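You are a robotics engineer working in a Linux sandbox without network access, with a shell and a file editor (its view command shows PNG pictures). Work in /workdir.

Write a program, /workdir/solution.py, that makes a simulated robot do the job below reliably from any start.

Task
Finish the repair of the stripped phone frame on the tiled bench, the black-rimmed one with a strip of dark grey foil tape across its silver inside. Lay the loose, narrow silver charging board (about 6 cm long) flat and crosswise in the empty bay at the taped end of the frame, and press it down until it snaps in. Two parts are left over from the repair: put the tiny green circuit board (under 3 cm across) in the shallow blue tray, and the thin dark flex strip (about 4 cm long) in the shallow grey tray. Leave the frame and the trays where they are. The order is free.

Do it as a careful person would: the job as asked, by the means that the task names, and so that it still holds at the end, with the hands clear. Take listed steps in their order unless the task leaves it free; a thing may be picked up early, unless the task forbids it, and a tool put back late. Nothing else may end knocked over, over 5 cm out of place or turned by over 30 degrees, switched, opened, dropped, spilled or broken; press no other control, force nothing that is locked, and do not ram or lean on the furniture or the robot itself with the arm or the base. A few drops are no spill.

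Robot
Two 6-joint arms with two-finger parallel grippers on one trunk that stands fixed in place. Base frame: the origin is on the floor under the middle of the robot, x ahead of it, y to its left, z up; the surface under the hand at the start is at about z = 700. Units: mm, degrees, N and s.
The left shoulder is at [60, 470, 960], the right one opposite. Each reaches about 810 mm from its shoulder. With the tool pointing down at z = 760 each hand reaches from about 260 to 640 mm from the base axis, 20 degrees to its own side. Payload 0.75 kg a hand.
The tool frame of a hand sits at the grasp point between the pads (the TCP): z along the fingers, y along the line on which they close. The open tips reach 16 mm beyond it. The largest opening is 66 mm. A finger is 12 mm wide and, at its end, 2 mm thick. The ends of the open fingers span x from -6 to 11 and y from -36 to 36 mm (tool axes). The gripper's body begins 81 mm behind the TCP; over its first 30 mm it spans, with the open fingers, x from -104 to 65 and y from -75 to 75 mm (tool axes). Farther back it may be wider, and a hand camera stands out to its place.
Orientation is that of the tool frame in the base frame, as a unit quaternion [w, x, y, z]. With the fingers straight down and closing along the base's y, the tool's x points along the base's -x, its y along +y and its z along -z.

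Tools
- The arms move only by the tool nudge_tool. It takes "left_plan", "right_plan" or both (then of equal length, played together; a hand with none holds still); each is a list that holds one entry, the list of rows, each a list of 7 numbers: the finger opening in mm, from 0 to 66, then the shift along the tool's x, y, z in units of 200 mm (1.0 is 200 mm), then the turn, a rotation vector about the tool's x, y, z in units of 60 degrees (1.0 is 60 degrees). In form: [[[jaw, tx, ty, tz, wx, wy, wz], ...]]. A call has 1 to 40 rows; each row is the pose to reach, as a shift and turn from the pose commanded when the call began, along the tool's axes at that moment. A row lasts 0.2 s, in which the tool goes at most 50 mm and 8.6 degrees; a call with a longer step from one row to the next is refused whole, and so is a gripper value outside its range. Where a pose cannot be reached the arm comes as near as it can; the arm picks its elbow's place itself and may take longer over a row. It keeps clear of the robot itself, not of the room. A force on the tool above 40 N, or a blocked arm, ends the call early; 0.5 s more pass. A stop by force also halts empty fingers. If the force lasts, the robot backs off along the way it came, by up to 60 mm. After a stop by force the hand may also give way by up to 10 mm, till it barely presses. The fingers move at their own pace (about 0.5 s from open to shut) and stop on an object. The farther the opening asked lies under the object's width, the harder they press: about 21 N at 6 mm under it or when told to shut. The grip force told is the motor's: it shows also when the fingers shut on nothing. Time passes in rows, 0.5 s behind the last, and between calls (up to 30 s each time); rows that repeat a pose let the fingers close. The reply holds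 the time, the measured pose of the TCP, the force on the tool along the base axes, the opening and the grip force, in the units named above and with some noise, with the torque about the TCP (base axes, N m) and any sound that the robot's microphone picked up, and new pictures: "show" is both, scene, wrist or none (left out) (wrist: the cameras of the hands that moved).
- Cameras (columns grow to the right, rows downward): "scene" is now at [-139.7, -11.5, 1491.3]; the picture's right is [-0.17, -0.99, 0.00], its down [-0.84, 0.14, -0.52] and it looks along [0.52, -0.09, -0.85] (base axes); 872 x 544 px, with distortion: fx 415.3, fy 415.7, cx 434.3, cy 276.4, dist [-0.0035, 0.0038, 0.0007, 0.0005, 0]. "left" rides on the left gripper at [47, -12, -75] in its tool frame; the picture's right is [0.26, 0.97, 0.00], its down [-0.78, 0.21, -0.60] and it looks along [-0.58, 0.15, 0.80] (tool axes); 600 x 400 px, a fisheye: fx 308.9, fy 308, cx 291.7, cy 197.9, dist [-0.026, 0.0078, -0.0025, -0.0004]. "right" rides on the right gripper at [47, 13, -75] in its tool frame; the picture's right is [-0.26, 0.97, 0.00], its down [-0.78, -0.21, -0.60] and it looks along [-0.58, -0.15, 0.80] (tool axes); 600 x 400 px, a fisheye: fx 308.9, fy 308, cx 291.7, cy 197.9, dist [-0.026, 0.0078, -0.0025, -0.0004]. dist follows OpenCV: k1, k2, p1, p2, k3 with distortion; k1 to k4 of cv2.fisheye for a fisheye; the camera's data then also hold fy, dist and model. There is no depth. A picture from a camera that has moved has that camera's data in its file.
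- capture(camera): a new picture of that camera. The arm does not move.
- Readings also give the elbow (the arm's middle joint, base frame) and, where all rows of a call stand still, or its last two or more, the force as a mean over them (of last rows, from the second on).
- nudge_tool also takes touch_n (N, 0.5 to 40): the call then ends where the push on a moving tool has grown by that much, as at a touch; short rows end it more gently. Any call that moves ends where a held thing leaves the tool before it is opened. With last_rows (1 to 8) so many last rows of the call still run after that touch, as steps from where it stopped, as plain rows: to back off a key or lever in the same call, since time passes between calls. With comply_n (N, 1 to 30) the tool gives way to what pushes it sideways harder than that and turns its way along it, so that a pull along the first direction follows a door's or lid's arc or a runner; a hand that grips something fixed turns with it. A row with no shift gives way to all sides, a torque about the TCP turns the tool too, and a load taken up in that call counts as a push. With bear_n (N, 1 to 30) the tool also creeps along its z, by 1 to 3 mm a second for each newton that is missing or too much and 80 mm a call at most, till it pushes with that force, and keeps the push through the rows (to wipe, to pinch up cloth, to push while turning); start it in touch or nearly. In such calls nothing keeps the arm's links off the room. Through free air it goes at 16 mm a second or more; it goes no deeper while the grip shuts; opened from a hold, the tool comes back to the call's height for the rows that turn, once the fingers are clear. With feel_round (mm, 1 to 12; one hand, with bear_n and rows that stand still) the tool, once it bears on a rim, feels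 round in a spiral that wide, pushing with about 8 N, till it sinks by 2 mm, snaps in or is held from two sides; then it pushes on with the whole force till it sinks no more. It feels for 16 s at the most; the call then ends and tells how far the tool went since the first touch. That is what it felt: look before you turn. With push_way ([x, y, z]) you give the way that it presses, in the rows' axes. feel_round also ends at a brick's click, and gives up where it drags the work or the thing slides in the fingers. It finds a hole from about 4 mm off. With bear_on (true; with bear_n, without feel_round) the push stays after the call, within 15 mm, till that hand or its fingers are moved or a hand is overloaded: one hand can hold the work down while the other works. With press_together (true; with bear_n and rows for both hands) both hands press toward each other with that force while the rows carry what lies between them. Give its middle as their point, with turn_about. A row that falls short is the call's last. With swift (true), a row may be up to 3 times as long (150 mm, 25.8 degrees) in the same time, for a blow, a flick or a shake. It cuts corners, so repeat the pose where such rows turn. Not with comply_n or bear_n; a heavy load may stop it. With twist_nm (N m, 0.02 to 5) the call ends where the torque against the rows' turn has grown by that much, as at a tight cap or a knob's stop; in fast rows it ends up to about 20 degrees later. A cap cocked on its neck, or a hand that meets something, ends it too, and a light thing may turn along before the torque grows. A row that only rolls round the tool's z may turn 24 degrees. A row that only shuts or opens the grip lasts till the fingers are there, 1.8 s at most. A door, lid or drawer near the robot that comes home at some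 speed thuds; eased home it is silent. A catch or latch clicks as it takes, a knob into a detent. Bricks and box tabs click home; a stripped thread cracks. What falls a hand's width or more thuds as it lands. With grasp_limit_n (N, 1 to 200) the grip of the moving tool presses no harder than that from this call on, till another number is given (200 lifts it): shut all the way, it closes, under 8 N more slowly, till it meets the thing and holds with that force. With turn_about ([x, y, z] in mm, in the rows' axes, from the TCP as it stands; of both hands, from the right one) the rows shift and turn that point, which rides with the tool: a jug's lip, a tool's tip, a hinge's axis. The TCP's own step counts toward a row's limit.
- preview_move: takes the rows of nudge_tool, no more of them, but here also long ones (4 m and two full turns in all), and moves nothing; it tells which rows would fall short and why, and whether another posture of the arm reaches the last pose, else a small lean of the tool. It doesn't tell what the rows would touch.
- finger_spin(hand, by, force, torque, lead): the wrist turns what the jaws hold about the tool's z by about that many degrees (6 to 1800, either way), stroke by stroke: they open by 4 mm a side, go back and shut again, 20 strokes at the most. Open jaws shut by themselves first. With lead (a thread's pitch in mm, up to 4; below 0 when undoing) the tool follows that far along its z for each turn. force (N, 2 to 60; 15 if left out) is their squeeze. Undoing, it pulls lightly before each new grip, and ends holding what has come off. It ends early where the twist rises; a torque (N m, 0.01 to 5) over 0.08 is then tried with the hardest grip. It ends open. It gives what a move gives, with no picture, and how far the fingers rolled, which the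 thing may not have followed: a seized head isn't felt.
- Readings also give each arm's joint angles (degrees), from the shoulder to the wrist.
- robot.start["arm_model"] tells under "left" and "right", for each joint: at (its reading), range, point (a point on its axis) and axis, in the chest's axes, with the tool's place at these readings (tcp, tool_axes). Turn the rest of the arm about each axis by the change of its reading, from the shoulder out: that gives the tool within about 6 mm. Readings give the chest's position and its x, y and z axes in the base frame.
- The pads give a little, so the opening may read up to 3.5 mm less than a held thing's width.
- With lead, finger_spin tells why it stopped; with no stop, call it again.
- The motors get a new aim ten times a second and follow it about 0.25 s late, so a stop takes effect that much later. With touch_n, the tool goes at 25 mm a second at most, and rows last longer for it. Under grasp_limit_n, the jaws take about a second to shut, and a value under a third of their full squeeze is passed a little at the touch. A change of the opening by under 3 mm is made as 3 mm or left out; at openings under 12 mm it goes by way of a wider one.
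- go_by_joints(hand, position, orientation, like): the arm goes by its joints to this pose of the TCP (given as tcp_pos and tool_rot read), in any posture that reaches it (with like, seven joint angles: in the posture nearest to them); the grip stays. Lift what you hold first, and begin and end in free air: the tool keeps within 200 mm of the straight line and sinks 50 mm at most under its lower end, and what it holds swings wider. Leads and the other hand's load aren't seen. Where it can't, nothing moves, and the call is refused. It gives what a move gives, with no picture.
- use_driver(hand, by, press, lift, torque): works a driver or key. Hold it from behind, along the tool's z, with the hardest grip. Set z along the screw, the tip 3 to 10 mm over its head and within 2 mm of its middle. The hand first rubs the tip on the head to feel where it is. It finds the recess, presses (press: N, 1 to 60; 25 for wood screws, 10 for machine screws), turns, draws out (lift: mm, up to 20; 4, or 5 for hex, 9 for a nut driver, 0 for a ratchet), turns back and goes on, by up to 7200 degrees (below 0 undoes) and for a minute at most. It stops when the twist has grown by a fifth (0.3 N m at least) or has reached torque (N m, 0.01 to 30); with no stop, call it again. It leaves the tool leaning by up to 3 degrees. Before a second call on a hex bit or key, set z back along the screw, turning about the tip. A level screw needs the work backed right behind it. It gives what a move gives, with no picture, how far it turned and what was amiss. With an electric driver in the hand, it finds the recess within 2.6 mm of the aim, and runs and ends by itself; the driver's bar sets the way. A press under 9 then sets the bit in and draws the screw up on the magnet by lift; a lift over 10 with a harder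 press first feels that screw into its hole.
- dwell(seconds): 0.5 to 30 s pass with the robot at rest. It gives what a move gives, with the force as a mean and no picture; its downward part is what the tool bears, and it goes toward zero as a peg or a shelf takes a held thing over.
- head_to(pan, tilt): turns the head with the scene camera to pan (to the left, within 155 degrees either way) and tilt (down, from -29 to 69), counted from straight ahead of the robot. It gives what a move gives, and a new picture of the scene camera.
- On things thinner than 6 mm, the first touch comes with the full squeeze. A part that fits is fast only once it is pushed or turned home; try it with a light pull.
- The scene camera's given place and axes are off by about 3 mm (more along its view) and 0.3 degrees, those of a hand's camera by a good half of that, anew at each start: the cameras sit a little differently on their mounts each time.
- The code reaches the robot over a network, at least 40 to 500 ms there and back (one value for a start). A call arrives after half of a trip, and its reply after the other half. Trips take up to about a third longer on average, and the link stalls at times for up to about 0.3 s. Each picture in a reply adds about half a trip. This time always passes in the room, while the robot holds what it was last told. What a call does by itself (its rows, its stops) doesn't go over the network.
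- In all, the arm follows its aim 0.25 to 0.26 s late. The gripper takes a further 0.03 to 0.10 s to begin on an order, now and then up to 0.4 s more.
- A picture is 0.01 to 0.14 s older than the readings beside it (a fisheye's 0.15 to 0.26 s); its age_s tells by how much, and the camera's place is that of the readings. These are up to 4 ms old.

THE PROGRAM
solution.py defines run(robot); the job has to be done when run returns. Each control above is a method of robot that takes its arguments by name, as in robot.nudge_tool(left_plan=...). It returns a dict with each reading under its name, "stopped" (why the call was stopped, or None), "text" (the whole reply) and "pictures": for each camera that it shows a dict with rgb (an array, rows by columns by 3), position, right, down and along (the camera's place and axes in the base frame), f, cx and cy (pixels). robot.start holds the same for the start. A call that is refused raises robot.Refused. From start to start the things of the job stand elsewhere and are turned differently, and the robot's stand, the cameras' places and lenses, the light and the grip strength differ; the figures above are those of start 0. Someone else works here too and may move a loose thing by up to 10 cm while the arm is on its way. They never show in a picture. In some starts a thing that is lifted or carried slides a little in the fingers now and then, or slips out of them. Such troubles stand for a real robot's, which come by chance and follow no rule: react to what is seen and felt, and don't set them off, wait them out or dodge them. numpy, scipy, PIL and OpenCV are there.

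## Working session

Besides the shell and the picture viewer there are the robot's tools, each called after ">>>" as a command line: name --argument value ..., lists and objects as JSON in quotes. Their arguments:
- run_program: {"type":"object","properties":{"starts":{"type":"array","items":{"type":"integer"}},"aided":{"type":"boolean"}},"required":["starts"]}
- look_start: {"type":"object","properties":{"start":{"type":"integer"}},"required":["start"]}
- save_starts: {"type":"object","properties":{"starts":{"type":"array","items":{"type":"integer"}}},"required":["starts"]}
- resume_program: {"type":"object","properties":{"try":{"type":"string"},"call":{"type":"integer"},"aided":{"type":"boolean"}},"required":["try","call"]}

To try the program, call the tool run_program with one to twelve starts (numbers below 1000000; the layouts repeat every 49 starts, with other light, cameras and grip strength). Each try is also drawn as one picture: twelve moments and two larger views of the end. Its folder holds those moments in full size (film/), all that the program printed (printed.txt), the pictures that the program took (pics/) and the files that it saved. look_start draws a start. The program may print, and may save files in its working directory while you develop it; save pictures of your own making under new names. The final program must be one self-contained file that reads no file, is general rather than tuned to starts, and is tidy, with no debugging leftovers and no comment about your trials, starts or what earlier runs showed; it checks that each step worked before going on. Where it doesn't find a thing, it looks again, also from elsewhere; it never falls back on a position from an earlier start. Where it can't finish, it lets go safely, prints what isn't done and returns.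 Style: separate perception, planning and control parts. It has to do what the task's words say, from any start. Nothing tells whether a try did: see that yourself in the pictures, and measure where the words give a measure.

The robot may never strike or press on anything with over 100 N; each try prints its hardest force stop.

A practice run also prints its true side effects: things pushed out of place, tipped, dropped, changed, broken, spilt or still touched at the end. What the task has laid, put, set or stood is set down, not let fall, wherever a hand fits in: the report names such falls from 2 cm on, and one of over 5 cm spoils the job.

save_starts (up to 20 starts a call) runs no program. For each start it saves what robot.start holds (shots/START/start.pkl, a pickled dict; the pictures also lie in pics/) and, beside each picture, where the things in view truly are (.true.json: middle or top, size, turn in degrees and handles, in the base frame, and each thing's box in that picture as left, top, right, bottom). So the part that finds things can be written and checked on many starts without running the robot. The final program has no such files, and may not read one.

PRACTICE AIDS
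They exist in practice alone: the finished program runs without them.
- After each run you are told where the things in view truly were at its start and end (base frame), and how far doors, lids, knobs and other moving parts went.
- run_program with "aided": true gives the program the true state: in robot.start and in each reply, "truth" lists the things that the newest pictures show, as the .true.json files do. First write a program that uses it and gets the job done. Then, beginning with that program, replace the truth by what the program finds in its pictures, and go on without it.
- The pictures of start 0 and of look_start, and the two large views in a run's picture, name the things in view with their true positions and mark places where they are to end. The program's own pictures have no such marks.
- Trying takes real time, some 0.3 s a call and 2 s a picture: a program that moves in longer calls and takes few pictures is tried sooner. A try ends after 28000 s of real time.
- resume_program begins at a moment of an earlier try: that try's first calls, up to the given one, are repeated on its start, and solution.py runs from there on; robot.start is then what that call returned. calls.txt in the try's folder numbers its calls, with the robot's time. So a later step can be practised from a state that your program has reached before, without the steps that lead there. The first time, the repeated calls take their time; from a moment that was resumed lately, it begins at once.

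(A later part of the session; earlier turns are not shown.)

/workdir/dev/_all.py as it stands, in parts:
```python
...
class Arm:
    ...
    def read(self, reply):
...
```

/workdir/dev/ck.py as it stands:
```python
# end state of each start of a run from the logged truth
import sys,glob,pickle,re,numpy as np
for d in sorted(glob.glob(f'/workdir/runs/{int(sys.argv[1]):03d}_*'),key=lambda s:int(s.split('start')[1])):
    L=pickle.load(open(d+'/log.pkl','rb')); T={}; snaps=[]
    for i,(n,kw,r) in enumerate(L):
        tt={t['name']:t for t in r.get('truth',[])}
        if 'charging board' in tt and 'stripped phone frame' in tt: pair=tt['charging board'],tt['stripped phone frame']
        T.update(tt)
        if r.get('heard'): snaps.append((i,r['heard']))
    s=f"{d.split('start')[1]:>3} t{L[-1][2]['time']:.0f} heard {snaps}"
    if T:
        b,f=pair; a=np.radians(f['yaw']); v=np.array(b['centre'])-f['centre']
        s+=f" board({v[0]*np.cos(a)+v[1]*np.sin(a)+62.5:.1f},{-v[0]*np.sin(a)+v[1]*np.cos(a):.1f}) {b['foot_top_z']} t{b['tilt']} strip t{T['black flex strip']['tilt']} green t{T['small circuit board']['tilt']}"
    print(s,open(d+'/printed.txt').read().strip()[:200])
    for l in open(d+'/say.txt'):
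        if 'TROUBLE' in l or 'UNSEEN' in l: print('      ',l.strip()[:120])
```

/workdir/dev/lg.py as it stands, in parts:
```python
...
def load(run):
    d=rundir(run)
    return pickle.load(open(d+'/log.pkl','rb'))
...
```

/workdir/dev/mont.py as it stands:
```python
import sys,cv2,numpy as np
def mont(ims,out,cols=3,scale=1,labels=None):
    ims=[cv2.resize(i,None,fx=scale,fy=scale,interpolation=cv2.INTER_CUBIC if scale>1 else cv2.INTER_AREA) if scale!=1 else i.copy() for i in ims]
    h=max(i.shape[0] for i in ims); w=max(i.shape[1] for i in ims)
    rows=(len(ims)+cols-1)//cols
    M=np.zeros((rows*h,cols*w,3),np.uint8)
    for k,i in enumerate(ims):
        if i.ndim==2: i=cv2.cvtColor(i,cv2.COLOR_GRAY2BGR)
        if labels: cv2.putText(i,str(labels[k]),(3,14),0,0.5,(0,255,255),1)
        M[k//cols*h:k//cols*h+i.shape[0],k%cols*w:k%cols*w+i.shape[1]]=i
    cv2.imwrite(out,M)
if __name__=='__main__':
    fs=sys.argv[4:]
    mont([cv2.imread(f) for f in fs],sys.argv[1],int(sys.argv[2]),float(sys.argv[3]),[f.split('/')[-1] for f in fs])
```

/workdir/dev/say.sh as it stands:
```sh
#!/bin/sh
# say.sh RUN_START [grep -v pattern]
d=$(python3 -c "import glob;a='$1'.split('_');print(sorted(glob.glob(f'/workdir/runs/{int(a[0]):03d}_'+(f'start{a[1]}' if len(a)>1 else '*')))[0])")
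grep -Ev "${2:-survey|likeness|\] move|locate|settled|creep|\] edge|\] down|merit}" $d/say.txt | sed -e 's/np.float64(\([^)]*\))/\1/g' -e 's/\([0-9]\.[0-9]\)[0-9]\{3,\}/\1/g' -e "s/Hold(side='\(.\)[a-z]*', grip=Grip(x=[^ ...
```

>>> run_program --starts '[35,36,37,38,74,81,79,69]' --aided true

```text
start 35: the program ran to its end; ended at 574 s after 212 calls; force stops 0; side effects: none; picture: runs/049_start35/film.png
truly, at the start (base frame, mm): stripped phone frame middle [427.0, 13.0, 703.0], turned 18.0 degrees; small circuit board middle [308.0, 245.0, 701.0], turned 158.0 degrees; board tray top [441.0, 266.0, 702.0], turned -2.0 degrees; black flex strip middle [362.0, -229.0, 701.0], turned 92.0 degrees; scrap tray top [495.0, -259.0, 702.0], turned -92.0 degrees; charging board middle [370.0, 80.0, 702.0], turned -90.0 degrees; blue board tray middle [441.0, 266.0, 712.0], turned -2.0 degrees; foil tape tail middle [385.0, 20.0, 702.0], turned to 0.2 degrees (shut 0.0, open 100.0); foil tape tail middle [390.0, 5.0, 702.0], turned to -0.2 degrees (shut 0.0, open 100.0); foil tape strip middle [396.0, -14.0, 702.0], turned 18.0 degrees; empty red can middle [566.0, 404.0, 768.0], turned -132.0 degrees; grey scrap tray middle [495.0, -259.0, 712.0], turned -92.0 degrees; white backlight panel middle [667.0, 276.0, 713.0], turned -128.0 degrees; small ivory phone shell middle [679.0, 251.0, 709.0], turned -95.0 degrees; black phone back cover middle [709.0, 217.0, 702.0], turned -52.0 degrees; half-peeled display middle [692.0, 304.0, 712.0], turned -122.0 degrees
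truly, at the end (base frame, mm): stripped phone frame middle [426.0, 11.0, 703.0], turned 18.0 degrees; small circuit board middle [463.0, 270.0, 703.0], turned -174.0 degrees; board tray top [445.0, 275.0, 702.0], turned -4.0 degrees; black flex strip middle [510.0, -273.0, 703.0], turned 23.0 degrees; scrap tray top [496.0, -259.0, 702.0], turned -92.0 degrees; blue board tray middle [445.0, 275.0, 712.0], turned -4.0 degrees; grey scrap tray middle [496.0, -259.0, 712.0], turned -92.0 degrees; empty red can middle [566.0, 404.0, 768.0], turned -132.0 degrees; foil tape tail middle [384.0, 19.0, 702.0], turned to 0.2 degrees (shut 0.0, open 100.0); foil tape strip middle [395.0, -16.0, 702.0], turned 18.0 degrees; charging board middle [366.0, -8.0, 704.0], turned 17.0 degrees; gold phone back cover middle [809.0, -268.0, 961.0], turned -147.0 degrees; foil tape tail middle [388.0, 3.0, 702.0], turned to -0.2 degrees (shut 0.0, open 100.0); white backlight panel middle [667.0, 276.0, 713.0], turned -128.0 degrees
truly, parts that move: foil tape tail turns from 0 (shut) to 100 (open) degrees: 0.2 at the start, 0.2 to 0.2 on the way, 0.2 at the end; foil tape tail turns from 0 (shut) to 100 (open) degrees: -0.2 at the start, -0.2 to -0.2 on the way, -0.2 at the end; far board catch slides from 0 (shut) to 1 (open) mm: -0 at the start, -0 to 0.7 on the way, -0 at the end; foil tape tail turns from 0 (shut) to 100 (open) degrees: -0.2 at the start, -0.2 to -0.2 on the way, -0.2 at the end; foil tape tail turns from 0 (shut) to 100 (open) degrees: 0.2 at the start, 0.2 to 0.2 on the way, 0.2 at the end; near board catch slides from 0 (shut) to 1 (open) mm: -0 at the start, -0 to -0 on the way, -0 at the end

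start 36: the program ran to its end; ended at 800 s after 295 calls; force stops 0; side effects: none; picture: runs/049_start36/film.png
truly, at the start (base frame, mm): stripped phone frame middle [385.0, -19.0, 703.0], turned -118.0 degrees; small circuit board middle [342.0, 259.0, 701.0], turned -20.0 degrees; board tray top [459.0, 197.0, 702.0], turned 1.0 degrees; black flex strip middle [368.0, -169.0, 701.0], turned -80.0 degrees; scrap tray top [474.0, -240.0, 702.0], turned 77.0 degrees; blue board tray middle [459.0, 197.0, 712.0], turned 1.0 degrees; empty red can middle [566.0, 404.0, 768.0], turned -132.0 degrees; grey scrap tray middle [474.0, -240.0, 712.0], turned 77.0 degrees; foil tape tail middle [420.0, 5.0, 702.0], turned to 0.2 degrees (shut 0.0, open 100.0); foil tape tail middle [406.0, 13.0, 702.0], turned to -0.2 degrees (shut 0.0, open 100.0); foil tape strip middle [389.0, 22.0, 702.0], turned -118.0 degrees; charging board middle [370.0, 80.0, 702.0], turned -90.0 degrees; white backlight panel middle [667.0, 276.0, 713.0], turned -128.0 degrees; small ivory phone shell middle [679.0, 251.0, 709.0], turned -95.0 degrees; half-peeled display middle [692.0, 304.0, 712.0], turned -122.0 degrees; white tablet back cover middle [681.0, 322.0, 707.0], turned -89.0 degrees
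truly, at the end (base frame, mm): stripped phone frame middle [385.0, -19.0, 703.0], turned -117.0 degrees; small circuit board middle [461.0, 200.0, 703.0], turned -172.0 degrees; board tray top [459.0, 197.0, 702.0], turned 1.0 degrees; black flex strip middle [470.0, -241.0, 703.0], turned -158.0 degrees; scrap tray top [474.0, -240.0, 702.0], turned 77.0 degrees; blue board tray middle [459.0, 197.0, 712.0], turned 1.0 degrees; grey scrap tray middle [474.0, -240.0, 712.0], turned 77.0 degrees; empty red can middle [566.0, 404.0, 768.0], turned -132.0 degrees; near board catch middle [386.0, 52.0, 703.0], slid to -0.0 (shut 0.0, open 1.0); charging board middle [414.0, 37.0, 704.0], turned -118.0 degrees; foil tape strip middle [389.0, 23.0, 702.0], turned -117.0 degrees; far board catch middle [442.0, 22.0, 703.0], slid to -0.0 (shut 0.0, open 1.0); foil tape tail middle [406.0, 13.0, 702.0], turned to -0.2 degrees (shut 0.0, open 100.0); gold phone back cover middle [809.0, -268.0, 961.0], turned -147.0 degrees; foil tape tail middle [420.0, 6.0, 702.0], turned to 0.2 degrees (shut 0.0, open 100.0); white backlight panel middle [667.0, 276.0, 713.0], turned -128.0 degrees
truly, parts that move: foil tape tail turns from 0 (shut) to 100 (open) degrees: 0.2 at the start, 0.2 to 0.2 on the way, 0.2 at the end; foil tape tail turns from 0 (shut) to 100 (open) degrees: -0.2 at the start, -0.2 to -0.2 on the way, -0.2 at the end; curved tweezers arm turns from 0 (shut) to 4 (open) degrees: -0 at the start, -0 to -0 on the way, -0 at the end; near board catch slides from 0 (shut) to 1 (open) mm: -0 at the start, -0 to -0 on the way, -0 at the end; far board catch slides from 0 (shut) to 1 (open) mm: -0 at the start, -0 to 0.7 on the way, -0 at the end; foil tape tail turns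 from 0 (shut) to 100 (open) degrees: -0.2 at the start, -0.2 to -0.2 on the way, -0.2 at the end; foil tape tail turns from 0 (shut) to 100 (open) degrees: 0.2 at the start, 0.2 to 0.2 on the way, 0.2 at the end; foil tape tail turns from 0 (shut) to 100 (open) degrees: -0.2 at the start, -0.2 to -0.2 on the way, -0.2 at the end

start 37: the program ran to its end; ended at 829 s after 300 calls; force stops 0; side effects: none; picture: runs/049_start37/film.png
truly, at the start (base frame, mm): stripped phone frame middle [450.0, -25.0, 703.0], turned 11.0 degrees; small circuit board middle [325.0, 182.0, 701.0], turned 80.0 degrees; board tray top [497.0, 199.0, 702.0], turned 81.0 degrees; black flex strip middle [303.0, -147.0, 701.0], turned -100.0 degrees; scrap tray top [491.0, -311.0, 702.0], turned 137.0 degrees; foil tape strip middle [416.0, -48.0, 702.0], turned 11.0 degrees; foil tape tail middle [412.0, -28.0, 702.0], turned to -0.2 degrees (shut 0.0, open 100.0); foil tape tail middle [409.0, -12.0, 702.0], turned to 0.2 degrees (shut 0.0, open 100.0); grey scrap tray middle [491.0, -311.0, 712.0], turned 137.0 degrees; charging board middle [370.0, 130.0, 702.0], turned -90.0 degrees; blue board tray middle [497.0, 199.0, 712.0], turned 81.0 degrees; narrow charger lead tip middle [593.0, -443.0, 703.0], turned 179.0 degrees; gold phone back cover middle [809.0, -218.0, 961.0], turned -147.0 degrees; wide charger lead tip middle [659.0, -418.0, 703.0], turned 135.0 degrees; dark phone frame middle [821.0, -242.0, 955.0], turned -152.0 degrees
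truly, at the end (base frame, mm): stripped phone frame middle [449.0, -27.0, 703.0], turned 12.0 degrees; small circuit board middle [499.0, 201.0, 703.0], turned -147.0 degrees; board tray top [498.0, 198.0, 702.0], turned 81.0 degrees; black flex strip middle [494.0, -305.0, 703.0], turned -159.0 degrees; scrap tray top [491.0, -311.0, 702.0], turned 137.0 degrees; grey scrap tray middle [491.0, -311.0, 712.0], turned 137.0 degrees; blue board tray middle [498.0, 198.0, 712.0], turned 81.0 degrees; empty red can middle [566.0, 454.0, 768.0], turned -132.0 degrees; foil tape strip middle [415.0, -51.0, 702.0], turned 12.0 degrees; charging board middle [387.0, -40.0, 704.0], turned 11.0 degrees; foil tape tail middle [411.0, -31.0, 702.0], turned to -0.2 degrees (shut 0.0, open 100.0); foil tape tail middle [407.0, -15.0, 702.0], turned to 0.2 degrees (shut 0.0, open 100.0); gold phone back cover middle [809.0, -218.0, 961.0], turned -147.0 degrees
truly, parts that move: foil tape tail turns from 0 (shut) to 100 (open) degrees: -0.2 at the start, -0.2 to -0.2 on the way, -0.2 at the end; foil tape tail turns from 0 (shut) to 100 (open) degrees: 0.2 at the start, 0.2 to 0.2 on the way, 0.2 at the end; far board catch slides from 0 (shut) to 1 (open) mm: -0 at the start, -0 to -0 on the way, -0 at the end; near board catch slides from 0 (shut) to 1 (open) mm: -0 at the start, -0 to 0.3 on the way, -0 at the end; foil tape tail turns from 0 (shut) to 100 (open) degrees: -0.2 at the start, -0.2 to -0.2 on the way, -0.2 at the end; foil tape tail turns from 0 (shut) to 100 (open) degrees: 0.2 at the start, 0.2 to 0.2 on the way, 0.2 at the end; foil tape tail turns from 0 (shut) to 100 (open) degrees: 0.2 at the start, 0.2 to 0.2 on the way, 0.2 at the end; foil tape tail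 turns from 0 (shut) to 100 (open) degrees: -0.2 at the start, -0.2 to -0.2 on the way, -0.2 at the end

start 38: the program ran to its end; ended at 554 s after 196 calls; force stops 0; side effects: none; picture: runs/049_start38/film.png
truly, at the start (base frame, mm): stripped phone frame middle [420.0, -123.0, 703.0], turned 79.0 degrees; small circuit board middle [391.0, 72.0, 701.0], turned 89.0 degrees; board tray top [500.0, 120.0, 702.0], turned -90.0 degrees; black flex strip middle [268.0, -224.0, 701.0], turned -81.0 degrees; scrap tray top [482.0, -304.0, 702.0], turned 174.0 degrees; charging board middle [370.0, 30.0, 702.0], turned -90.0 degrees; blue board tray middle [500.0, 120.0, 712.0], turned -90.0 degrees; grey scrap tray middle [482.0, -304.0, 712.0], turned 174.0 degrees; foil tape strip middle [428.0, -163.0, 702.0], turned 79.0 degrees; foil tape tail middle [409.0, -160.0, 702.0], turned to -0.2 degrees (shut 0.0, open 100.0); foil tape tail middle [393.0, -156.0, 702.0], turned to 0.2 degrees (shut 0.0, open 100.0); empty red can middle [566.0, 354.0, 768.0], turned -132.0 degrees; white backlight panel middle [667.0, 226.0, 713.0], turned -128.0 degrees; small ivory phone shell middle [679.0, 201.0, 709.0], turned -95.0 degrees; black phone back cover middle [709.0, 167.0, 702.0], turned -52.0 degrees; gold phone back cover middle [809.0, -318.0, 961.0], turned -147.0 degrees
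truly, at the end (base frame, mm): stripped phone frame middle [420.0, -124.0, 703.0], turned 79.0 degrees; small circuit board middle [493.0, 135.0, 703.0], turned -3.0 degrees; board tray top [500.0, 120.0, 702.0], turned -90.0 degrees; black flex strip middle [482.0, -304.0, 703.0], turned -161.0 degrees; scrap tray top [485.0, -303.0, 702.0], turned 174.0 degrees; empty red can middle [566.0, 354.0, 768.0], turned -132.0 degrees; charging board middle [408.0, -185.0, 704.0], turned 78.0 degrees; grey scrap tray middle [485.0, -303.0, 712.0], turned 174.0 degrees; foil tape tail middle [408.0, -160.0, 702.0], turned to -0.2 degrees (shut 0.0, open 100.0); foil tape tail middle [393.0, -157.0, 702.0], turned to 0.2 degrees (shut 0.0, open 100.0); foil tape strip middle [428.0, -164.0, 702.0], turned 79.0 degrees; blue board tray middle [500.0, 120.0, 712.0], turned -90.0 degrees; glue crumb middle [561.0, 277.0, 701.0], turned 60.0 degrees; gold phone back cover middle [809.0, -318.0, 961.0], turned -147.0 degrees
truly, parts that move: foil tape tail turns from 0 (shut) to 100 (open) degrees: -0.2 at the start, -0.2 to -0.2 on the way, -0.2 at the end; foil tape tail turns from 0 (shut) to 100 (open) degrees: 0.2 at the start, 0.2 to 0.2 on the way, 0.2 at the end; curved tweezers arm turns from 0 (shut) to 4 (open) degrees: -0 at the start, -0 to -0 on the way, -0 at the end; far board catch slides from 0 (shut) to 1 (open) mm: -0 at the start, -0 to -0 on the way, -0 at the end; near board catch slides from 0 (shut) to 1 (open) mm: -0 at the start, -0 to 0.6 on the way, -0 at the end; foil tape tail turns from 0 (shut) to 100 (open) degrees: -0.2 at the start, -0.2 to -0.2 on the way, -0.2 at the end; foil tape tail turns from 0 (shut) to 100 (open) degrees: 0.2 at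 the start, 0.2 to 0.2 on the way, 0.2 at the end; foil tape tail turns from 0 (shut) to 100 (open) degrees: 0.2 at the start, 0.2 to 0.2 on the way, 0.2 at the end

start 74: the program ran to its end; ended at 820 s after 300 calls; force stops 1, the hardest at 40 N; side effects: none; picture: runs/049_start74/film.png
truly, at the start (base frame, mm): stripped phone frame middle [483.0, 56.0, 703.0], turned -91.0 degrees; small circuit board middle [254.0, 255.0, 701.0], turned -22.0 degrees; board tray top [500.0, 270.0, 702.0], turned -90.0 degrees; black flex strip middle [288.0, -127.0, 701.0], turned 55.0 degrees; scrap tray top [492.0, -220.0, 702.0], turned -69.0 degrees; charging board middle [370.0, 180.0, 702.0], turned -90.0 degrees; blue board tray middle [500.0, 270.0, 712.0], turned -90.0 degrees; foil tape strip middle [468.0, 94.0, 702.0], turned -91.0 degrees; foil tape tail middle [488.0, 94.0, 702.0], turned to -0.2 degrees (shut 0.0, open 100.0); foil tape tail middle [504.0, 94.0, 702.0], turned to 0.2 degrees (shut 0.0, open 100.0); empty red can middle [566.0, 504.0, 768.0], turned -132.0 degrees; grey scrap tray middle [492.0, -220.0, 712.0], turned -69.0 degrees; white backlight panel middle [667.0, 376.0, 713.0], turned -128.0 degrees; small ivory phone shell middle [679.0, 351.0, 709.0], turned -95.0 degrees; half-peeled display middle [692.0, 404.0, 712.0], turned -122.0 degrees; white tablet back cover middle [681.0, 422.0, 707.0], turned -89.0 degrees
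truly, at the end (base frame, mm): stripped phone frame middle [481.0, 57.0, 703.0], turned -92.0 degrees; small circuit board middle [500.0, 282.0, 703.0], turned -173.0 degrees; board tray top [500.0, 270.0, 702.0], turned -90.0 degrees; black flex strip middle [486.0, -219.0, 703.0], turned 14.0 degrees; scrap tray top [492.0, -220.0, 702.0], turned -69.0 degrees; grey scrap tray middle [492.0, -220.0, 712.0], turned -69.0 degrees; blue board tray middle [500.0, 270.0, 712.0], turned -90.0 degrees; near board catch middle [451.0, 121.0, 703.0], slid to -0.0 (shut 0.0, open 1.0); charging board middle [482.0, 120.0, 704.0], turned -92.0 degrees; foil tape strip middle [466.0, 96.0, 702.0], turned -92.0 degrees; foil tape tail middle [486.0, 95.0, 702.0], turned to -0.2 degrees (shut 0.0, open 100.0); foil tape tail middle [502.0, 95.0, 702.0], turned to 0.2 degrees (shut 0.0, open 100.0); empty red can middle [566.0, 504.0, 768.0], turned -132.0 degrees; narrow charger lead tip middle [593.0, -393.0, 703.0], turned 179.0 degrees; gold phone back cover middle [809.0, -168.0, 961.0], turned -147.0 degrees
truly, parts that move: foil tape tail turns from 0 (shut) to 100 (open) degrees: -0.2 at the start, -0.2 to -0.2 on the way, -0.2 at the end; foil tape tail turns from 0 (shut) to 100 (open) degrees: 0.2 at the start, 0.2 to 0.2 on the way, 0.2 at the end; near board catch slides from 0 (shut) to 1 (open) mm: -0 at the start, -0 to -0 on the way, -0 at the end; far board catch slides from 0 (shut) to 1 (open) mm: -0 at the start, -0 to -0 on the way, -0 at the end; foil tape tail turns from 0 (shut) to 100 (open) degrees: 0.2 at the start, 0.2 to 0.2 on the way, 0.2 at the end; foil tape tail turns from 0 (shut) to 100 (open) degrees: -0.2 at the start, -0.2 to -0.2 on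 the way, -0.2 at the end; foil tape tail turns from 0 (shut) to 100 (open) degrees: 0.2 at the start, 0.2 to 0.2 on the way, 0.2 at the end; foil tape tail turns from 0 (shut) to 100 (open) degrees: -0.2 at the start, -0.2 to -0.2 on the way, -0.2 at the end

start 81: the program ran to its end; ended at 599 s after 223 calls; force stops 0; side effects: none; picture: runs/049_start81/film.png
truly, at the start (base frame, mm): stripped phone frame middle [387.0, -72.0, 703.0], turned 170.0 degrees; small circuit board middle [355.0, 194.0, 701.0], turned 58.0 degrees; board tray top [479.0, 180.0, 702.0], turned -83.0 degrees; black flex strip middle [264.0, -230.0, 701.0], turned 117.0 degrees; scrap tray top [482.0, -286.0, 702.0], turned 107.0 degrees; foil tape tail middle [421.0, -98.0, 702.0], turned to 0.2 degrees (shut 0.0, open 100.0); foil tape tail middle [424.0, -82.0, 702.0], turned to -0.2 degrees (shut 0.0, open 100.0); foil tape strip middle [427.0, -63.0, 702.0], turned 170.0 degrees; charging board middle [370.0, 80.0, 702.0], turned -90.0 degrees; grey scrap tray middle [482.0, -286.0, 712.0], turned 107.0 degrees; blue board tray middle [479.0, 180.0, 712.0], turned -83.0 degrees; empty red can middle [566.0, 404.0, 768.0], turned -132.0 degrees; gold phone back cover middle [809.0, -268.0, 961.0], turned -147.0 degrees
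truly, at the end (base frame, mm): stripped phone frame middle [386.0, -71.0, 703.0], turned 170.0 degrees; small circuit board middle [492.0, 191.0, 703.0], turned -146.0 degrees; board tray top [480.0, 180.0, 702.0], turned -83.0 degrees; black flex strip middle [490.0, -276.0, 703.0], turned -157.0 degrees; scrap tray top [483.0, -286.0, 702.0], turned 107.0 degrees; grey scrap tray middle [483.0, -286.0, 712.0], turned 107.0 degrees; blue board tray middle [480.0, 180.0, 712.0], turned -83.0 degrees; empty red can middle [566.0, 404.0, 768.0], turned -132.0 degrees; foil tape tail middle [420.0, -97.0, 702.0], turned to 0.2 degrees (shut 0.0, open 100.0); foil tape tail middle [423.0, -82.0, 702.0], turned to -0.2 degrees (shut 0.0, open 100.0); charging board middle [448.0, -82.0, 704.0], turned 170.0 degrees; foil tape strip middle [426.0, -62.0, 702.0], turned 170.0 degrees; gold phone back cover middle [809.0, -268.0, 961.0], turned -147.0 degrees; white backlight panel middle [667.0, 276.0, 713.0], turned -128.0 degrees
truly, parts that move: foil tape tail turns from 0 (shut) to 100 (open) degrees: 0.2 at the start, 0.2 to 0.2 on the way, 0.2 at the end; foil tape tail turns from 0 (shut) to 100 (open) degrees: -0.2 at the start, -0.2 to -0.2 on the way, -0.2 at the end; near board catch slides from 0 (shut) to 1 (open) mm: -0 at the start, -0 to 0.6 on the way, -0 at the end; far board catch slides from 0 (shut) to 1 (open) mm: -0 at the start, -0 to -0 on the way, -0 at the end; foil tape tail turns from 0 (shut) to 100 (open) degrees: -0.2 at the start, -0.2 to -0.2 on the way, -0.2 at the end; foil tape tail turns from 0 (shut) to 100 (open) degrees: 0.2 at the start, 0.2 to 0.2 on the way, 0.2 at the end; foil tape tail turns from 0 (shut) to 100 (open)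 degrees: -0.2 at the start, -0.2 to -0.2 on the way, -0.2 at the end; foil tape tail turns from 0 (shut) to 100 (open) degrees: 0.2 at the start, 0.2 to 0.2 on the way, 0.2 at the end

start 79: the program ran to its end; ended at 582 s after 212 calls; force stops 0; side effects: none; picture: runs/049_start79/film.png
truly, at the start (base frame, mm): stripped phone frame middle [443.0, 44.0, 703.0], turned 95.0 degrees; small circuit board middle [353.0, 164.0, 701.0], turned 106.0 degrees; board tray top [483.0, 308.0, 702.0], turned 9.0 degrees; black flex strip middle [451.0, -189.0, 701.0], turned -86.0 degrees; scrap tray top [550.0, -220.0, 702.0], turned -90.0 degrees; charging board middle [420.0, 130.0, 702.0], turned -90.0 degrees; blue board tray middle [483.0, 308.0, 712.0], turned 9.0 degrees; foil tape tail middle [426.0, 4.0, 702.0], turned to 0.2 degrees (shut 0.0, open 100.0); foil tape tail middle [442.0, 6.0, 702.0], turned to -0.2 degrees (shut 0.0, open 100.0); foil tape strip middle [462.0, 7.0, 702.0], turned 95.0 degrees; grey scrap tray middle [550.0, -220.0, 712.0], turned -90.0 degrees; empty red can middle [616.0, 454.0, 768.0], turned -132.0 degrees
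truly, at the end (base frame, mm): stripped phone frame middle [443.0, 43.0, 703.0], turned 95.0 degrees; small circuit board middle [494.0, 316.0, 703.0], turned -175.0 degrees; board tray top [486.0, 307.0, 702.0], turned 9.0 degrees; black flex strip middle [556.0, -220.0, 703.0], turned 85.0 degrees; scrap tray top [550.0, -220.0, 702.0], turned -90.0 degrees; blue board tray middle [486.0, 307.0, 712.0], turned 9.0 degrees; grey scrap tray middle [550.0, -220.0, 712.0], turned -90.0 degrees; empty red can middle [616.0, 454.0, 768.0], turned -132.0 degrees; charging board middle [448.0, -19.0, 704.0], turned 93.0 degrees; foil tape tail middle [426.0, 4.0, 702.0], turned to 0.2 degrees (shut 0.0, open 100.0); foil tape tail middle [442.0, 5.0, 702.0], turned to -0.2 degrees (shut 0.0, open 100.0); foil tape strip middle [462.0, 7.0, 702.0], turned 95.0 degrees
truly, parts that move: foil tape tail turns from 0 (shut) to 100 (open) degrees: 0.2 at the start, 0.2 to 0.2 on the way, 0.2 at the end; foil tape tail turns from 0 (shut) to 100 (open) degrees: -0.2 at the start, -0.2 to -0.2 on the way, -0.2 at the end; near board catch slides from 0 (shut) to 1 (open) mm: -0 at the start, -0 to -0 on the way, -0 at the end; far board catch slides from 0 (shut) to 1 (open) mm: -0 at the start, -0 to 0.1 on the way, -0 at the end; foil tape tail turns from 0 (shut) to 100 (open) degrees: 0.2 at the start, 0.2 to 0.2 on the way, 0.2 at the end; foil tape tail turns from 0 (shut) to 100 (open) degrees: 0.2 at the start, 0.2 to 0.2 on the way, 0.2 at the end; curved tweezers arm turns from 0 (shut) to 4 (open) degrees: -0 at the start, -0 to -0 on the way, -0 at the end; pliers handle turns from 0 (shut) to 38 (open) degrees: 0 at the start, 0 to 0 on the way, 0 at the end

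start 69: the program ran to its end; ended at 648 s after 279 calls; force stops 1, the hardest at 40 N; side effects: none; picture: runs/049_start69/film.png
truly, at the start (base frame, mm): stripped phone frame middle [482.0, -67.0, 703.0], turned -29.0 degrees; small circuit board middle [366.0, 178.0, 701.0], turned 122.0 degrees; board tray top [487.0, 183.0, 702.0], turned -93.0 degrees; black flex strip middle [333.0, -238.0, 701.0], turned 67.0 degrees; scrap tray top [471.0, -360.0, 702.0], turned 109.0 degrees; charging board middle [370.0, 80.0, 702.0], turned -90.0 degrees; blue board tray middle [487.0, 183.0, 712.0], turned -93.0 degrees; grey scrap tray middle [471.0, -360.0, 712.0], turned 109.0 degrees; foil tape tail middle [458.0, -31.0, 702.0], turned to 0.2 degrees (shut 0.0, open 100.0); foil tape tail middle [451.0, -45.0, 702.0], turned to -0.2 degrees (shut 0.0, open 100.0); foil tape strip middle [441.0, -63.0, 702.0], turned -29.0 degrees; empty red can middle [566.0, 404.0, 768.0], turned -132.0 degrees; white backlight panel middle [667.0, 276.0, 713.0], turned -128.0 degrees; small ivory phone shell middle [679.0, 251.0, 709.0], turned -95.0 degrees; gold phone back cover middle [809.0, -268.0, 961.0], turned -147.0 degrees; narrow charger lead tip middle [593.0, -493.0, 703.0], turned 179.0 degrees
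truly, at the end (base frame, mm): stripped phone frame middle [481.0, -67.0, 703.0], turned -28.0 degrees; small circuit board middle [490.0, 186.0, 703.0], turned -175.0 degrees; board tray top [490.0, 181.0, 702.0], turned -92.0 degrees; black flex strip middle [463.0, -365.0, 703.0], turned 22.0 degrees; scrap tray top [472.0, -361.0, 702.0], turned 109.0 degrees; empty red can middle [566.0, 404.0, 768.0], turned -132.0 degrees; blue board tray middle [490.0, 181.0, 712.0], turned -92.0 degrees; grey scrap tray middle [472.0, -361.0, 712.0], turned 109.0 degrees; foil tape strip middle [440.0, -64.0, 702.0], turned -28.0 degrees; charging board middle [425.0, -38.0, 704.0], turned -28.0 degrees; foil tape tail middle [449.0, -46.0, 702.0], turned to -0.2 degrees (shut 0.0, open 100.0); foil tape tail middle [456.0, -32.0, 702.0], turned to 0.2 degrees (shut 0.0, open 100.0); gold phone back cover middle [809.0, -268.0, 961.0], turned -147.0 degrees; far board catch middle [440.0, -10.0, 703.0], slid to -0.0 (shut 0.0, open 1.0); white backlight panel middle [667.0, 276.0, 713.0], turned -128.0 degrees
truly, parts that move: foil tape tail turns from 0 (shut) to 100 (open) degrees: 0.2 at the start, 0.2 to 0.2 on the way, 0.2 at the end; foil tape tail turns from 0 (shut) to 100 (open) degrees: -0.2 at the start, -0.2 to -0.2 on the way, -0.2 at the end; far board catch slides from 0 (shut) to 1 (open) mm: -0 at the start, -0 to -0 on the way, -0 at the end; near board catch slides from 0 (shut) to 1 (open) mm: -0 at the start, -0 to 0.2 on the way, -0 at the end; foil tape tail turns from 0 (shut) to 100 (open) degrees: -0.2 at the start, -0.2 to -0.2 on the way, -0.2 at the end; foil tape tail turns from 0 (shut) to 100 (open) degrees: -0.2 at the start, -0.2 to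 -0.2 on the way, -0.2 at the end; foil tape tail turns from 0 (shut) to 100 (open) degrees: 0.2 at the start, 0.2 to 0.2 on the way, 0.2 at the end; foil tape tail turns from 0 (shut) to 100 (open) degrees: -0.2 at the start, -0.2 to -0.2 on the way, -0.2 at the end
```

```bash
cd /workdir; python3 dev/ck.py 049 | cut -c1-220; ls -la /tmp/t42.pkl
```

```text
 35 t574 heard [(71, 'snap')] board(-0.4,0.5) [702.0, 706.0] t0 strip t0 green t0 
       [141] TROUBLE Lost('the green board is not where it was')
 36 t800 heard [(119, 'snap')] board(-0.6,0.4) [702.0, 706.0] t0 strip t0 green t0 
       [27] TROUBLE Trouble('the left arm was stopped: stopped in row 6 (left hand): the held thing left the tool; the commande
       [71] TROUBLE Trouble('the charging board does not lie in the bay')
       [205] TROUBLE Lost('the green board is not where it was')
 37 t829 heard [(131, 'snap')] board(-0.8,0.2) [702.0, 706.0] t0 strip t0 green t0 
       [53] TROUBLE Trouble('the right arm was stopped: stopped in row 10 (right hand): the held thing left the tool; the comma
       [79] TROUBLE Trouble('the right arm was stopped: stopped in row 7 (right hand): the held thing left the tool; the comman
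 38 t554 heard [(43, 'snap')] board(0.3,0.1) [702.0, 706.0] t0 strip t0 green t0 
       [187] TROUBLE Trouble('the left arm was stopped: stopped in row 28 (left hand): the held thing left the tool; the comman
 69 t648 heard [(120, 'snap')] board(-0.6,-0.7) [702.0, 706.0] t0 strip t0 green t0 
       [26] TROUBLE Trouble('the left arm was stopped: stopped in row 8 (left hand): the held thing left the tool; the commande
       [178] TROUBLE Trouble('the right arm was stopped: stopped in row 7 (right hand): the force on the tool passed its limit 
 74 t820 heard [(75, 'snap')] board(-0.5,-1.2) [702.0, 706.0] t0 strip t0 green t0 
       [24] TROUBLE Trouble('the left arm was stopped: stopped in row 12 (left hand): the held thing left the tool; the command
       [96] TROUBLE Trouble('the right arm was stopped: stopped in row 11 (right hand): the force on the tool passed its limit 
 79 t582 heard [(76, 'snap')] board(0.3,0.4) [702.0, 706.0] t0 strip t0 green t0 
 81 t598 heard [(53, 'snap')] board(-0.5,0.1) [702.0, 706.0] t0 strip t0 green t0 
       [58] TROUBLE Lost('the charging board is not where it was')
-rw-r--r-- 1 agent agent 1027958 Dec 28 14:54 /tmp/t42.pkl
```

```bash
cd /workdir; f(){ echo "== $1"; dev/say.sh $1 "$4" | awk -F'[][]' -v a=$2 -v b=$3 '$2>=a && $2<=b'; }; X='survey|likeness|settled|creep|\] edge|merit|track'; f 49_69 168 181 "$X"; f 49_74 84 99 "$X"
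```

```text
== 49_69
[176] down [-0.87 -0.1 -0.36] [-0.21 0.19 0.03] [-2.54 -3.97 10.35]
[177] STOPPED stopped in row 7 (right hand): the force on the tool passed its limit at 40 N (the readings are from after the stop); the commanded pose is now the measured
[178] TROUBLE Trouble('the right arm was stopped: stopped in row 7 (right hand): the force on the tool passed its limit at 40 N (the readings are from after the stop); th
[179] move right [ 256.95 -233.57 722.22] miss [-0.13 -0.03 -1.49]
[180] move right [ 256.93 -233.56 770. ] miss [ 0.38 -0.29 -1.24]
[181] move right [ 233.29 -264.88 870. ] miss [-0.36 -0.89 0.66]
== 49_74
[84] move right [ 285. -180. 790.] miss [-2.39 0.69 1.98]
[86] move right [ 284. -124. 745.] miss [-1.53 0.31 1.03]
[87] locate 0 flex strip(288.2,-121.2,32.2) like 0.93 seen 1.0 matched 0.86 [ 0.81 0.52 -0.61] [0.93 2.88 2.22]
[87] saw flex strip(288.2,-121.2,32.2) err(0.2,5.8,-1)
[88] move right [ 265.6 -121.17 716. ] miss [-1.64 0.08 0.04]
[89] locate 0 flex strip(286.5,-121.1,31.8) like 0.87 seen 1.0 matched 0.85 [-0.26 2.17 -0.01] [0.96 2.16 1.42]
[89] saw flex strip(286.5,-121.1,31.8) err(-1.5,5.9,-1)
[89] EDGE 241.44 lean -12.0 inside 45.01 T(288.0,-127.0,701.0,y33,t0)
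[89] SHOVE r g-0.5 w5.8, flip=0.0, lean=0.0) flex strip(285.9,-119.1,0.0)
[90] move right [ 286.46 -121.13 714. ] miss [-0.39 -0.02 0.41]
[91] locate 0 flex strip(286.0,-121.4,32.3) like 0.91 seen 1.0 matched 0.82 [-0.26 2.31 -0.28] [0.66 1.96 1.1 ]
[91] saw flex strip(286.0,-121.4,32.3) err(-2.0,5.6,-1)
[92] move right [ 285.97 -121.43 706. ] miss [ 0.17 -0.56 0.63]
[93] down [-0.66 -0.41 -0.65] [0.19 0.07 0.17] [-4.43 -7.1 3.59]
[95] STOPPED stopped in row 11 (right hand): the force on the tool passed its limit at 40 N (the readings are from after the stop); the commanded pose is now the measured
[96] TROUBLE Trouble('the right arm was stopped: stopped in row 11 (right hand): the force on the tool passed its limit at 40 N (the readings are from after the stop); th
[97] move right [ 286.17 -116.67 722.23] miss [1.27 0.56 0.08]
[98] move right [ 287.43 -116.09 770. ] miss [1.86 0.81 0.44]
[99] move right [ 263.92 -155.4 790. ] miss [0.3 0.79 0.18]
```

```bash
cd /workdir; f(){ echo "== $1"; dev/say.sh $1 "$4" | awk -F'[][]' -v a=$2 -v b=$3 '$2>=a && $2<=b'; }; X='survey|settled|creep|\] edge|merit|move'; f 49_35 136 144 "$X"; f 49_36 200 208 "$X"; f 49_81 52 62 "$X"
```

```text
== 49_35
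[141] likeness green board [(0.25, 229, 303, 0), (0.24, 229, 311, 0), (0.23, 346, 292, 260), (0.23, 337, 294, 0)]
[141] locate 0 green board(319.7,243.0,152.8) like 0.45 seen 1.0 matched 0.04 [ 0.49 1.57 -0.26] [4.22 1.72 1.69]
[141] likeness green board [(0.3, 229, 298, 0), (0.3, 229, 309, 0), (0.28, 229, 318, 0), (0.27, 337, 286, 0)]
[141] locate 0 green board(319.7,243.0,152.8) like 0.45 seen 1.0 matched 0.04 [ 0.49 1.57 -0.26] [4.22 1.72 1.69]
[141] TROUBLE Lost('the green board is not where it was')
[143] likeness green board [(0.57, 345, 160, 153), (0.35, 230, 267, 266), (0.31, 230, 258, 266), (0.29, 228, 275, 354)]
[143] locate 0 green board(340.3,166.2,152.0) like 0.57 seen 1.0 matched 0.8 [0.52 3.08 1.15] [2.58 0.92 0.78]
== 49_36
[203] likeness green board [(0.86, 343, 258, 336), (0.28, 339, 248, 65), (0.27, 364, 218, 271), (0.26, 343, 258, 224)]
[203] locate 0 green board(343.5,258.0,336.3) like 0.86 seen 1.0 matched 0.92 [ 0.56 -0.3 1.07] [0.39 1.21 1.26]
[203] saw green board(343.5,258.0,336.3) err(1.5,-1.0,2)
[203] SHOVE l g-336.3 w0.0, flip=0, lean=-12) green board(305.0,280.0,336.3)
[205] likeness green board [(0.22, 363, 241, 0), (0.19, 363, 249, 0), (0.18, 364, 239, 100), (0.16, 353, 237, 89)]
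[205] locate 0 green board(342.5,257.1,339.3) like 0.45 seen 1.0 matched 0.04 [ 0.64 -0.27 1.09] [1.03 1.25 1.3 ]
[205] likeness green board [(0.26, 353, 240, 277), (0.23, 363, 243, 266), (0.21, 352, 249, 277), (0.21, 356, 237, 100)]
[205] locate 0 green board(342.5,257.1,339.3) like 0.45 seen 1.0 matched 0.04 [ 0.64 -0.27 1.09] [1.03 1.25 1.3 ]
[205] TROUBLE Lost('the green board is not where it was')
[208] likeness green board [(0.82, 341, 349, 336), (0.33, 233, 231, 271), (0.31, 230, 239, 0), (0.3, 230, 223, 0)]
[208] locate 0 green board(339.2,347.7,335.1) like 0.82 seen 1.0 matched 0.88 [-0.69 -0.53 1.17] [1.5 0.9 1.09]
== 49_81
[52] lower [-0.73 -0.41 -1.19 -0.45 -0.03 0.13]
[53] lower [-0.47 -0.37 -1.07 -0.05 -0.32 -0.46]
[54] SOUND ['heard: snap']
[54] press 10.0 [4.33 6.63 8.69] 706.16 T -0.3 -0.9 z[702.0, 706.0] yaw0.0 tilt0 [('near', -0.0)]
[55] pressed [ 0.71 0.26 0.05 -0. -0.58 -0.33] [ 0.3 -2.3 0.1] T -0.3 -0.9 z[702.0, 706.0] yaw0.0 tilt0 [('near', -0.0)]
[58] likeness phone frame [(0.68, 394, -75, 169), (0.27, 396, -77, 349), (0.0, 368, -103, 0), (0.0, 368, -103, 0)]
[58] locate 0 phone frame(393.0,-76.3,169.6) like 0.68 seen 0.56 matched 0.82 [-0.78 1.59 0.79] [0.13 0.21 0.2 ]
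[58] saw phone frame(393.0,-76.3,169.6) err(7.0,-5.3,-0)
[58] track 1.45 None
[58] TROUBLE Lost('the charging board is not where it was')
[60] likeness charging board [(0.43, 425, -80, 261), (0.42, 366, -116, 350), (0.42, 425, -81, 79), (0.41, 396, -122, 350)]
[60] locate 0 charging board(455.1,-89.3,261.6) like 0.38 seen 1.0 matched 0.24 [0.62 1.47 0.26] [1.88 1.08 1.22]
[60] likeness phone frame [(0.74, 387, -78, 169), (0.4, 387, -78, 349), (0.0, 367, -102, 0), (0.0, 367, -102, 0)]
[60] locate 0 phone frame(389.6,-78.1,170.2) like 0.74 seen 0.79 matched 0.89 [ 3.3 1.47 -0.51] [0.87 0.65 0.27]
[60] saw phone frame(389.6,-78.1,170.2) err(3.6,-7.1,0)
[60] track 1.7 (array([ 0.23, -0.06, -0.19, 5.96, -0.07, -1.09]), 1.0, 0.6)
[62] likeness charging board [(0.45, 340, -40, 353), (0.42, 385, -119, 350), (0.41, 403, -122, 168), (0.41, 376, -31, 171)]
[62] locate 0 charging board(450.9,-88.7,-100.0) like 0.38 seen 1.0 matched 0.58 [ 0.86 1.04 -0.41] [0.66 0.59 0.52]
[62] likeness phone frame [(0.7, 390, -76, 169), (0.37, 390, -76, 349), (0.0, 364, -104, 0), (0.0, 364, -104, 0)]
[62] locate 0 phone frame(389.4,-77.4,170.3) like 0.7 seen 0.72 matched 0.84 [ 1.89 1.76 -0.48] [0.49 0.55 0.21]
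[62] saw phone frame(389.4,-77.4,170.3) err(3.4,-6.4,0)
[62] track 1.71 (array([ 0.03, 0.32, -1.52, 2.24, -0.13, -0.47]), 1.0, 0.6)
[62] found charging board(451.2,-88.2,-100.5) ['err(81.2,-168.2,-100)', 'err(3.2,-6.2,-0)']
[62] inspect [ 0.25 0.3 -0.02] -0.73
[62] inspect [ 0.25 0.3 -0.02] -0.73
```

```bash
cd /workdir/dev; cat lg.py | head -20; python3 - <<'E'
from S import *
for run,idx in (('49_69',177),('49_74',95)):
    r,s=run.split('_'); L=pickle.load(open(f'/workdir/runs/0{r}_start{s}/log.pkl','rb'))
    for i in range(idx-4,idx+1):
        n,kw,rep=L[i]
        rows=kw.get('right_plan',[[]])[0]
        print(i,n,len(rows),np.round(rows[-1],3) if rows else '',rep['right_tcp_pos'],rep['right_force'],rep['right_moment'],rep['right_finger_gap'],rep['right_finger_force'],np.round(rep['right_joint angles'],1), (rep['stopped'] or '')[:30])
    print(L[idx-1][2]['text'][:900])
E
cd ..; dev/say.sh 49_69 'survey|likeness|settled|creep|\] edge|merit|track|locate' | awk -F'[][]' '$2>=155 && $2<=176'
```

```text
import pickle,sys,cv2,numpy as np,glob
sys.path.insert(0,'/workdir/dev')
from mont import mont
def rundir(run):
    a=str(run).split('_')
    return sorted(glob.glob(f'/workdir/runs/{int(a[0]):03d}_'+(f'start{a[1]}' if len(a)>1 else '*')))[0]
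def load(run):
    d=rundir(run)
    return pickle.load(open(d+'/log.pkl','rb'))
def pics(run):
    out=[]
    for tag,side,r in load(run):
        for c,p in r.get('pictures',{}).items(): out.append((tag,c,p,r))
    return out
if __name__=='__main__':
    P=pics(sys.argv[1]); idx=[int(a) for a in sys.argv[4:]] or range(len(P))
    mont([P[i][2]['rgb'][:,:,::-1] for i in idx],'/workdir/pics/a.png',int(sys.argv[2]),float(sys.argv[3]),[f'{i} {P[i][0]}' for i in idx])
173 nudge_tool 7 [ 0. -0. -0. -0. -0. -0.  0.] [265.8, -234.3, 721.3] [-4.4, -3.5, 0.5] [0.21, -0.29, -0.08] 0.0 17.1 [ 42.9  30.6   0.  123.8  17.1  33.3  30.3] 
174 nudge_tool 7 [ 0.  0.  0.  0. -0.  0. -0.] [265.7, -234.3, 721.4] [-3.5, -4.3, 0.1] [0.19, -0.29, -0.13] 0.0 18.3 [ 43.   30.6   0.  123.8  17.1  33.3  30.3] 
175 nudge_tool 10 [ 0.   -0.   -0.01  0.04  0.    0.    0.  ] [264.2, -234.7, 715.8] [-1.7, -3.4, 9.2] [-0.18, 0.35, 0.0] 0.0 17.8 [ 43.1  31.7   0.  123.7  17.2  32.7  30.3] 
176 nudge_tool 9 [ 0.    0.05  0.   -0.01 -0.01 -0.01 -0.  ] [263.7, -234.4, 716.3] [-3.0, -2.8, -0.6] [0.23, -0.33, -0.15] 0.0 0.0 [ 43.3  31.4   0.  124.   17.4  32.2  30.2] stopped in row 7 (right hand):
177 go_by_joints 0  [263.8, -234.3, 716.1] [-1.5, 0.4, 6.6] [0.01, 0.01, -0.05] 0.0 0.0 [ 43.3  31.4   0.  124.   17.4  32.1  30.1] 
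time: 384.1
left_tcp_pos: [383.8, 260.5, 1058.3]
left_tool_rot: [0.004, -0.008, 1.0, -0.014]
left_force: [-0.6, 0.3, 1.0]
left_moment: [0.03, 0.0, 0.01]
left_finger_gap: 66.0
left_finger_force: 0.1
left_joint angles: [32.3, 4.2, 0.0, 85.2, 1.2, 89.5, 33.1]
left_elbow: [129.0, 426.0, 1255.0]
right_tcp_pos: [263.7, -234.4, 716.3]
right_tool_rot: [-0.095, 0.02, 0.995, 0.018]
right_force: [-3.0, -2.8, -0.6]
right_moment: [0.23, -0.33, -0.15]
right_finger_gap: 0.0
right_finger_force: 0.0
right_joint angles: [43.3, 31.4, 0.0, 124.0, 17.4, 32.2, 30.2]
right_elbow: [211.1, -327.9, 1185.0]
right joints allow a turn about the tool's z of: [140.0, -200.0]
chest position: [-0.1, -0.1, 960.0]
chest axes: [[1.0, 0.0, 0.0], [0.0, 1.0, 0.0], [0.0, 0.0, 1.0]]
head pan, tilt: [0.0, 54.0]
stops so far: 1, the hardest at 40 N
stopped in row 7 (right hand): the force on the tool passed its limit at 40 N (the
91 nudge_tool 8 [14.8   0.    0.    0.04 -0.    0.01 -0.01] [289.3, -119.3, 722.8] [-3.3, -7.1, -1.0] [0.44, -0.19, -0.06] 15.2 0.0 [ 57.4  39.2   0.  101.5  -1.8  41.2  26.2] 
92 nudge_tool 11 [14.8   0.01 -0.    0.06  0.    0.01 -0.  ] [288.6, -119.2, 715.5] [-5.4, -6.9, 3.2] [0.0, -0.08, 0.07] 15.2 0.1 [ 57.4  40.3   0.  101.3  -1.4  40.4  26.1] 
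93 nudge_tool 4 [10.5  0.   0.  -0.   0.   0.   0. ] [288.6, -118.9, 715.5] [-1.3, -2.8, 1.9] [-0.2, 0.09, -0.01] 10.2 0.0 [ 57.4  40.3   0.  101.3  -1.4  40.4  26.1] 
94 nudge_tool 13 [10.5   0.    0.   -0.01 -0.    0.    0.83] [290.4, -115.5, 720.7] [1.5, 2.2, 4.5] [-0.36, 0.27, -0.12] 10.2 0.1 [ 57.4  39.6   0.  101.4  -1.4  40.   62.5] stopped in row 11 (right hand)
95 go_by_joints 0  [289.9, -116.5, 718.5] [-0.2, -1.0, 4.0] [0.1, -0.01, -0.03] 10.2 0.0 [ 57.4  39.9   0.  101.4  -1.4  39.9  62.5] 
time: 288.8
left_tcp_pos: [383.4, 261.1, 1061.5]
left_tool_rot: [0.008, 0.009, 1.0, -0.024]
left_force: [-0.5, -0.6, -0.2]
left_moment: [-0.03, 0.02, -0.03]
left_finger_gap: 65.9
left_finger_force: 0.1
left_joint angles: [31.8, 3.4, 0.0, 85.6, 2.0, 88.8, 30.7]
left_elbow: [126.0, 429.1, 1256.1]
right_tcp_pos: [290.4, -115.5, 720.7]
right_tool_rot: [0.003, 0.036, 0.999, -0.011]
right_force: [1.5, 2.2, 4.5]
right_moment: [-0.36, 0.27, -0.12]
right_finger_gap: 10.2
right_finger_force: 0.1
right_joint angles: [57.4, 39.6, 0.0, 101.4, -1.4, 40.0, 62.5]
right_elbow: [188.1, -270.1, 1152.9]
right joints allow a turn about the tool's z of: [110.0, -230.0]
chest position: [-0.2, 0.1, 960.1]
chest axes: [[1.0, 0.0, 0.0], [0.0, 1.0, 0.0], [0.0, 0.0, 1.0]]
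head pan, tilt: [0.1, 54.1]
stops so far: 1, the hardest at 40 N
stopped in row 11 (right hand): the force on the tool passed its limit at 40 N (
[155] touch z -1.15
[156] move right [ 279.13 -234.29 716.05] miss [ 0.63 0.69 -1.61]
[156] shoved flex strip(280.2,-235.3,1.2) err(0.2,5.7,-1)
[157] move right [ 267.05 -235.34 716. ] miss [ 0.68 1.05 -1.65]
[158] saw flex strip(280.1,-234.2,1.3) err(0.1,6.8,-1)
[158] EDGE 242.33 lean -12.0 inside 37.76 T(280.0,-241.0,701.0,y2,t0)
[158] SHOVE r g-1.3 w0.0, flip=0.0, lean=-12.0) flex strip(259.3,-234.2,1.3)
[159] move right [ 278.8 -234.15 708.32] miss [-0.02 0.08 -0.98]
[160] down [-0.18 -0.19 -1.06] [-0.23 0.29 0.29] [-7.3 -6.05 7.37]
[164] touch z -1.15
[165] move right [ 257.74 -233.99 716.09] miss [-0.06 0.36 -2.27]
[165] shoved flex strip(259.2,-233.9,1.3) err(0.2,6.1,-1)
[166] saw flex strip(259.4,-234.0,1.0) err(0.4,6.0,-1)
[166] EDGE 241.44 lean -12.0 inside 17.99 T(259.0,-240.0,701.0,y2,t0)
[166] SHOVE r g-1.0 w0.0, flip=0.0, lean=-12.0) flex strip(250.4,-234.0,1.0)
[167] move right [ 258.14 -233.89 708.32] miss [ 1.32 1.24 -0.3 ]
[176] down [-0.87 -0.1 -0.36] [-0.21 0.19 0.03] [-2.54 -3.97 10.35]
```

```bash
cd /workdir/dev; cat > t46.py <<'E'
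import glob,pickle,re,sys,numpy as np
for d in sorted(glob.glob('/workdir/runs/0[34]*_start*')):
    try: s=open(d+'/say.txt').read()
    except: continue
    hits=re.findall(r'\[(\d+)\] STOPPED stopped in row (\d+) \((\w+) hand\): (?!the held)(.{0,60})',s)
    if not hits: continue
    L=pickle.load(open(d+'/log.pkl','rb'))
    for i,row,side,why in hits:
        n,kw,rep=L[int(i)-1]; rows=kw.get(side+'_plan',[[]])[0]
        print(d[14:],i,'row',row,'/',len(rows),side,why[22:48],np.round(rows[-1],2),rep[side+'_tcp_pos'],re.findall(r'hardest at (\d+)',rep['text']))
E
python3 t46.py | cut -c1-190
```

```text
036_start0 91 row 1 / 6 left passed its limit at 40 N ( [ 2.2 -0.   0.   0.   0.   0.   0. ] [472.8, 89.3, 727.2] ['40']
036_start0 205 row 1 / 6 left passed its limit at 40 N ( [ 0.  0.  0. -0.  0.  0.  0.] [474.6, 85.7, 726.3] ['40']
036_start0 235 row 1 / 6 left passed its limit at 40 N ( [ 0. -0. -0.  0.  0.  0.  0.] [473.9, 84.3, 729.0] ['40']
041_start14 328 row 9 / 10 right passed its limit at 40 N ( [ 0.   -0.01 -0.01  0.05  0.01  0.    0.  ] [280.6, -138.8, 719.7] ['40']
042_start13 126 row 6 / 9 right passed its limit at 40 N ( [ 0.    0.06  0.01 -0.01 -0.01 -0.01  0.  ] [263.6, -183.0, 717.8] ['40']
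042_start5 112 row 7 / 8 right passed its limit at 40 N ( [ 0.    0.04 -0.    0.   -0.   -0.    0.  ] [261.6, -271.6, 717.3] ['40']
043_start29 21 row 1 / 4 right passed its limit at 40 N ( [ 2.2 -0.  -0.  -0.   0.   0.   0. ] [322.7, 31.1, 716.1] ['40']
049_start69 177 row 7 / 9 right passed its limit at 40 N ( [ 0.    0.05  0.   -0.01 -0.01 -0.01 -0.  ] [263.7, -234.4, 716.3] ['40']
049_start74 95 row 11 / 13 right passed its limit at 40 N ( [ 1.05e+01  0.00e+00  0.00e+00 -1.00e-02 -0.00e+00  0.00e+00  8.40e-01] [290.4, -115.5, 720.7] ['40']
```

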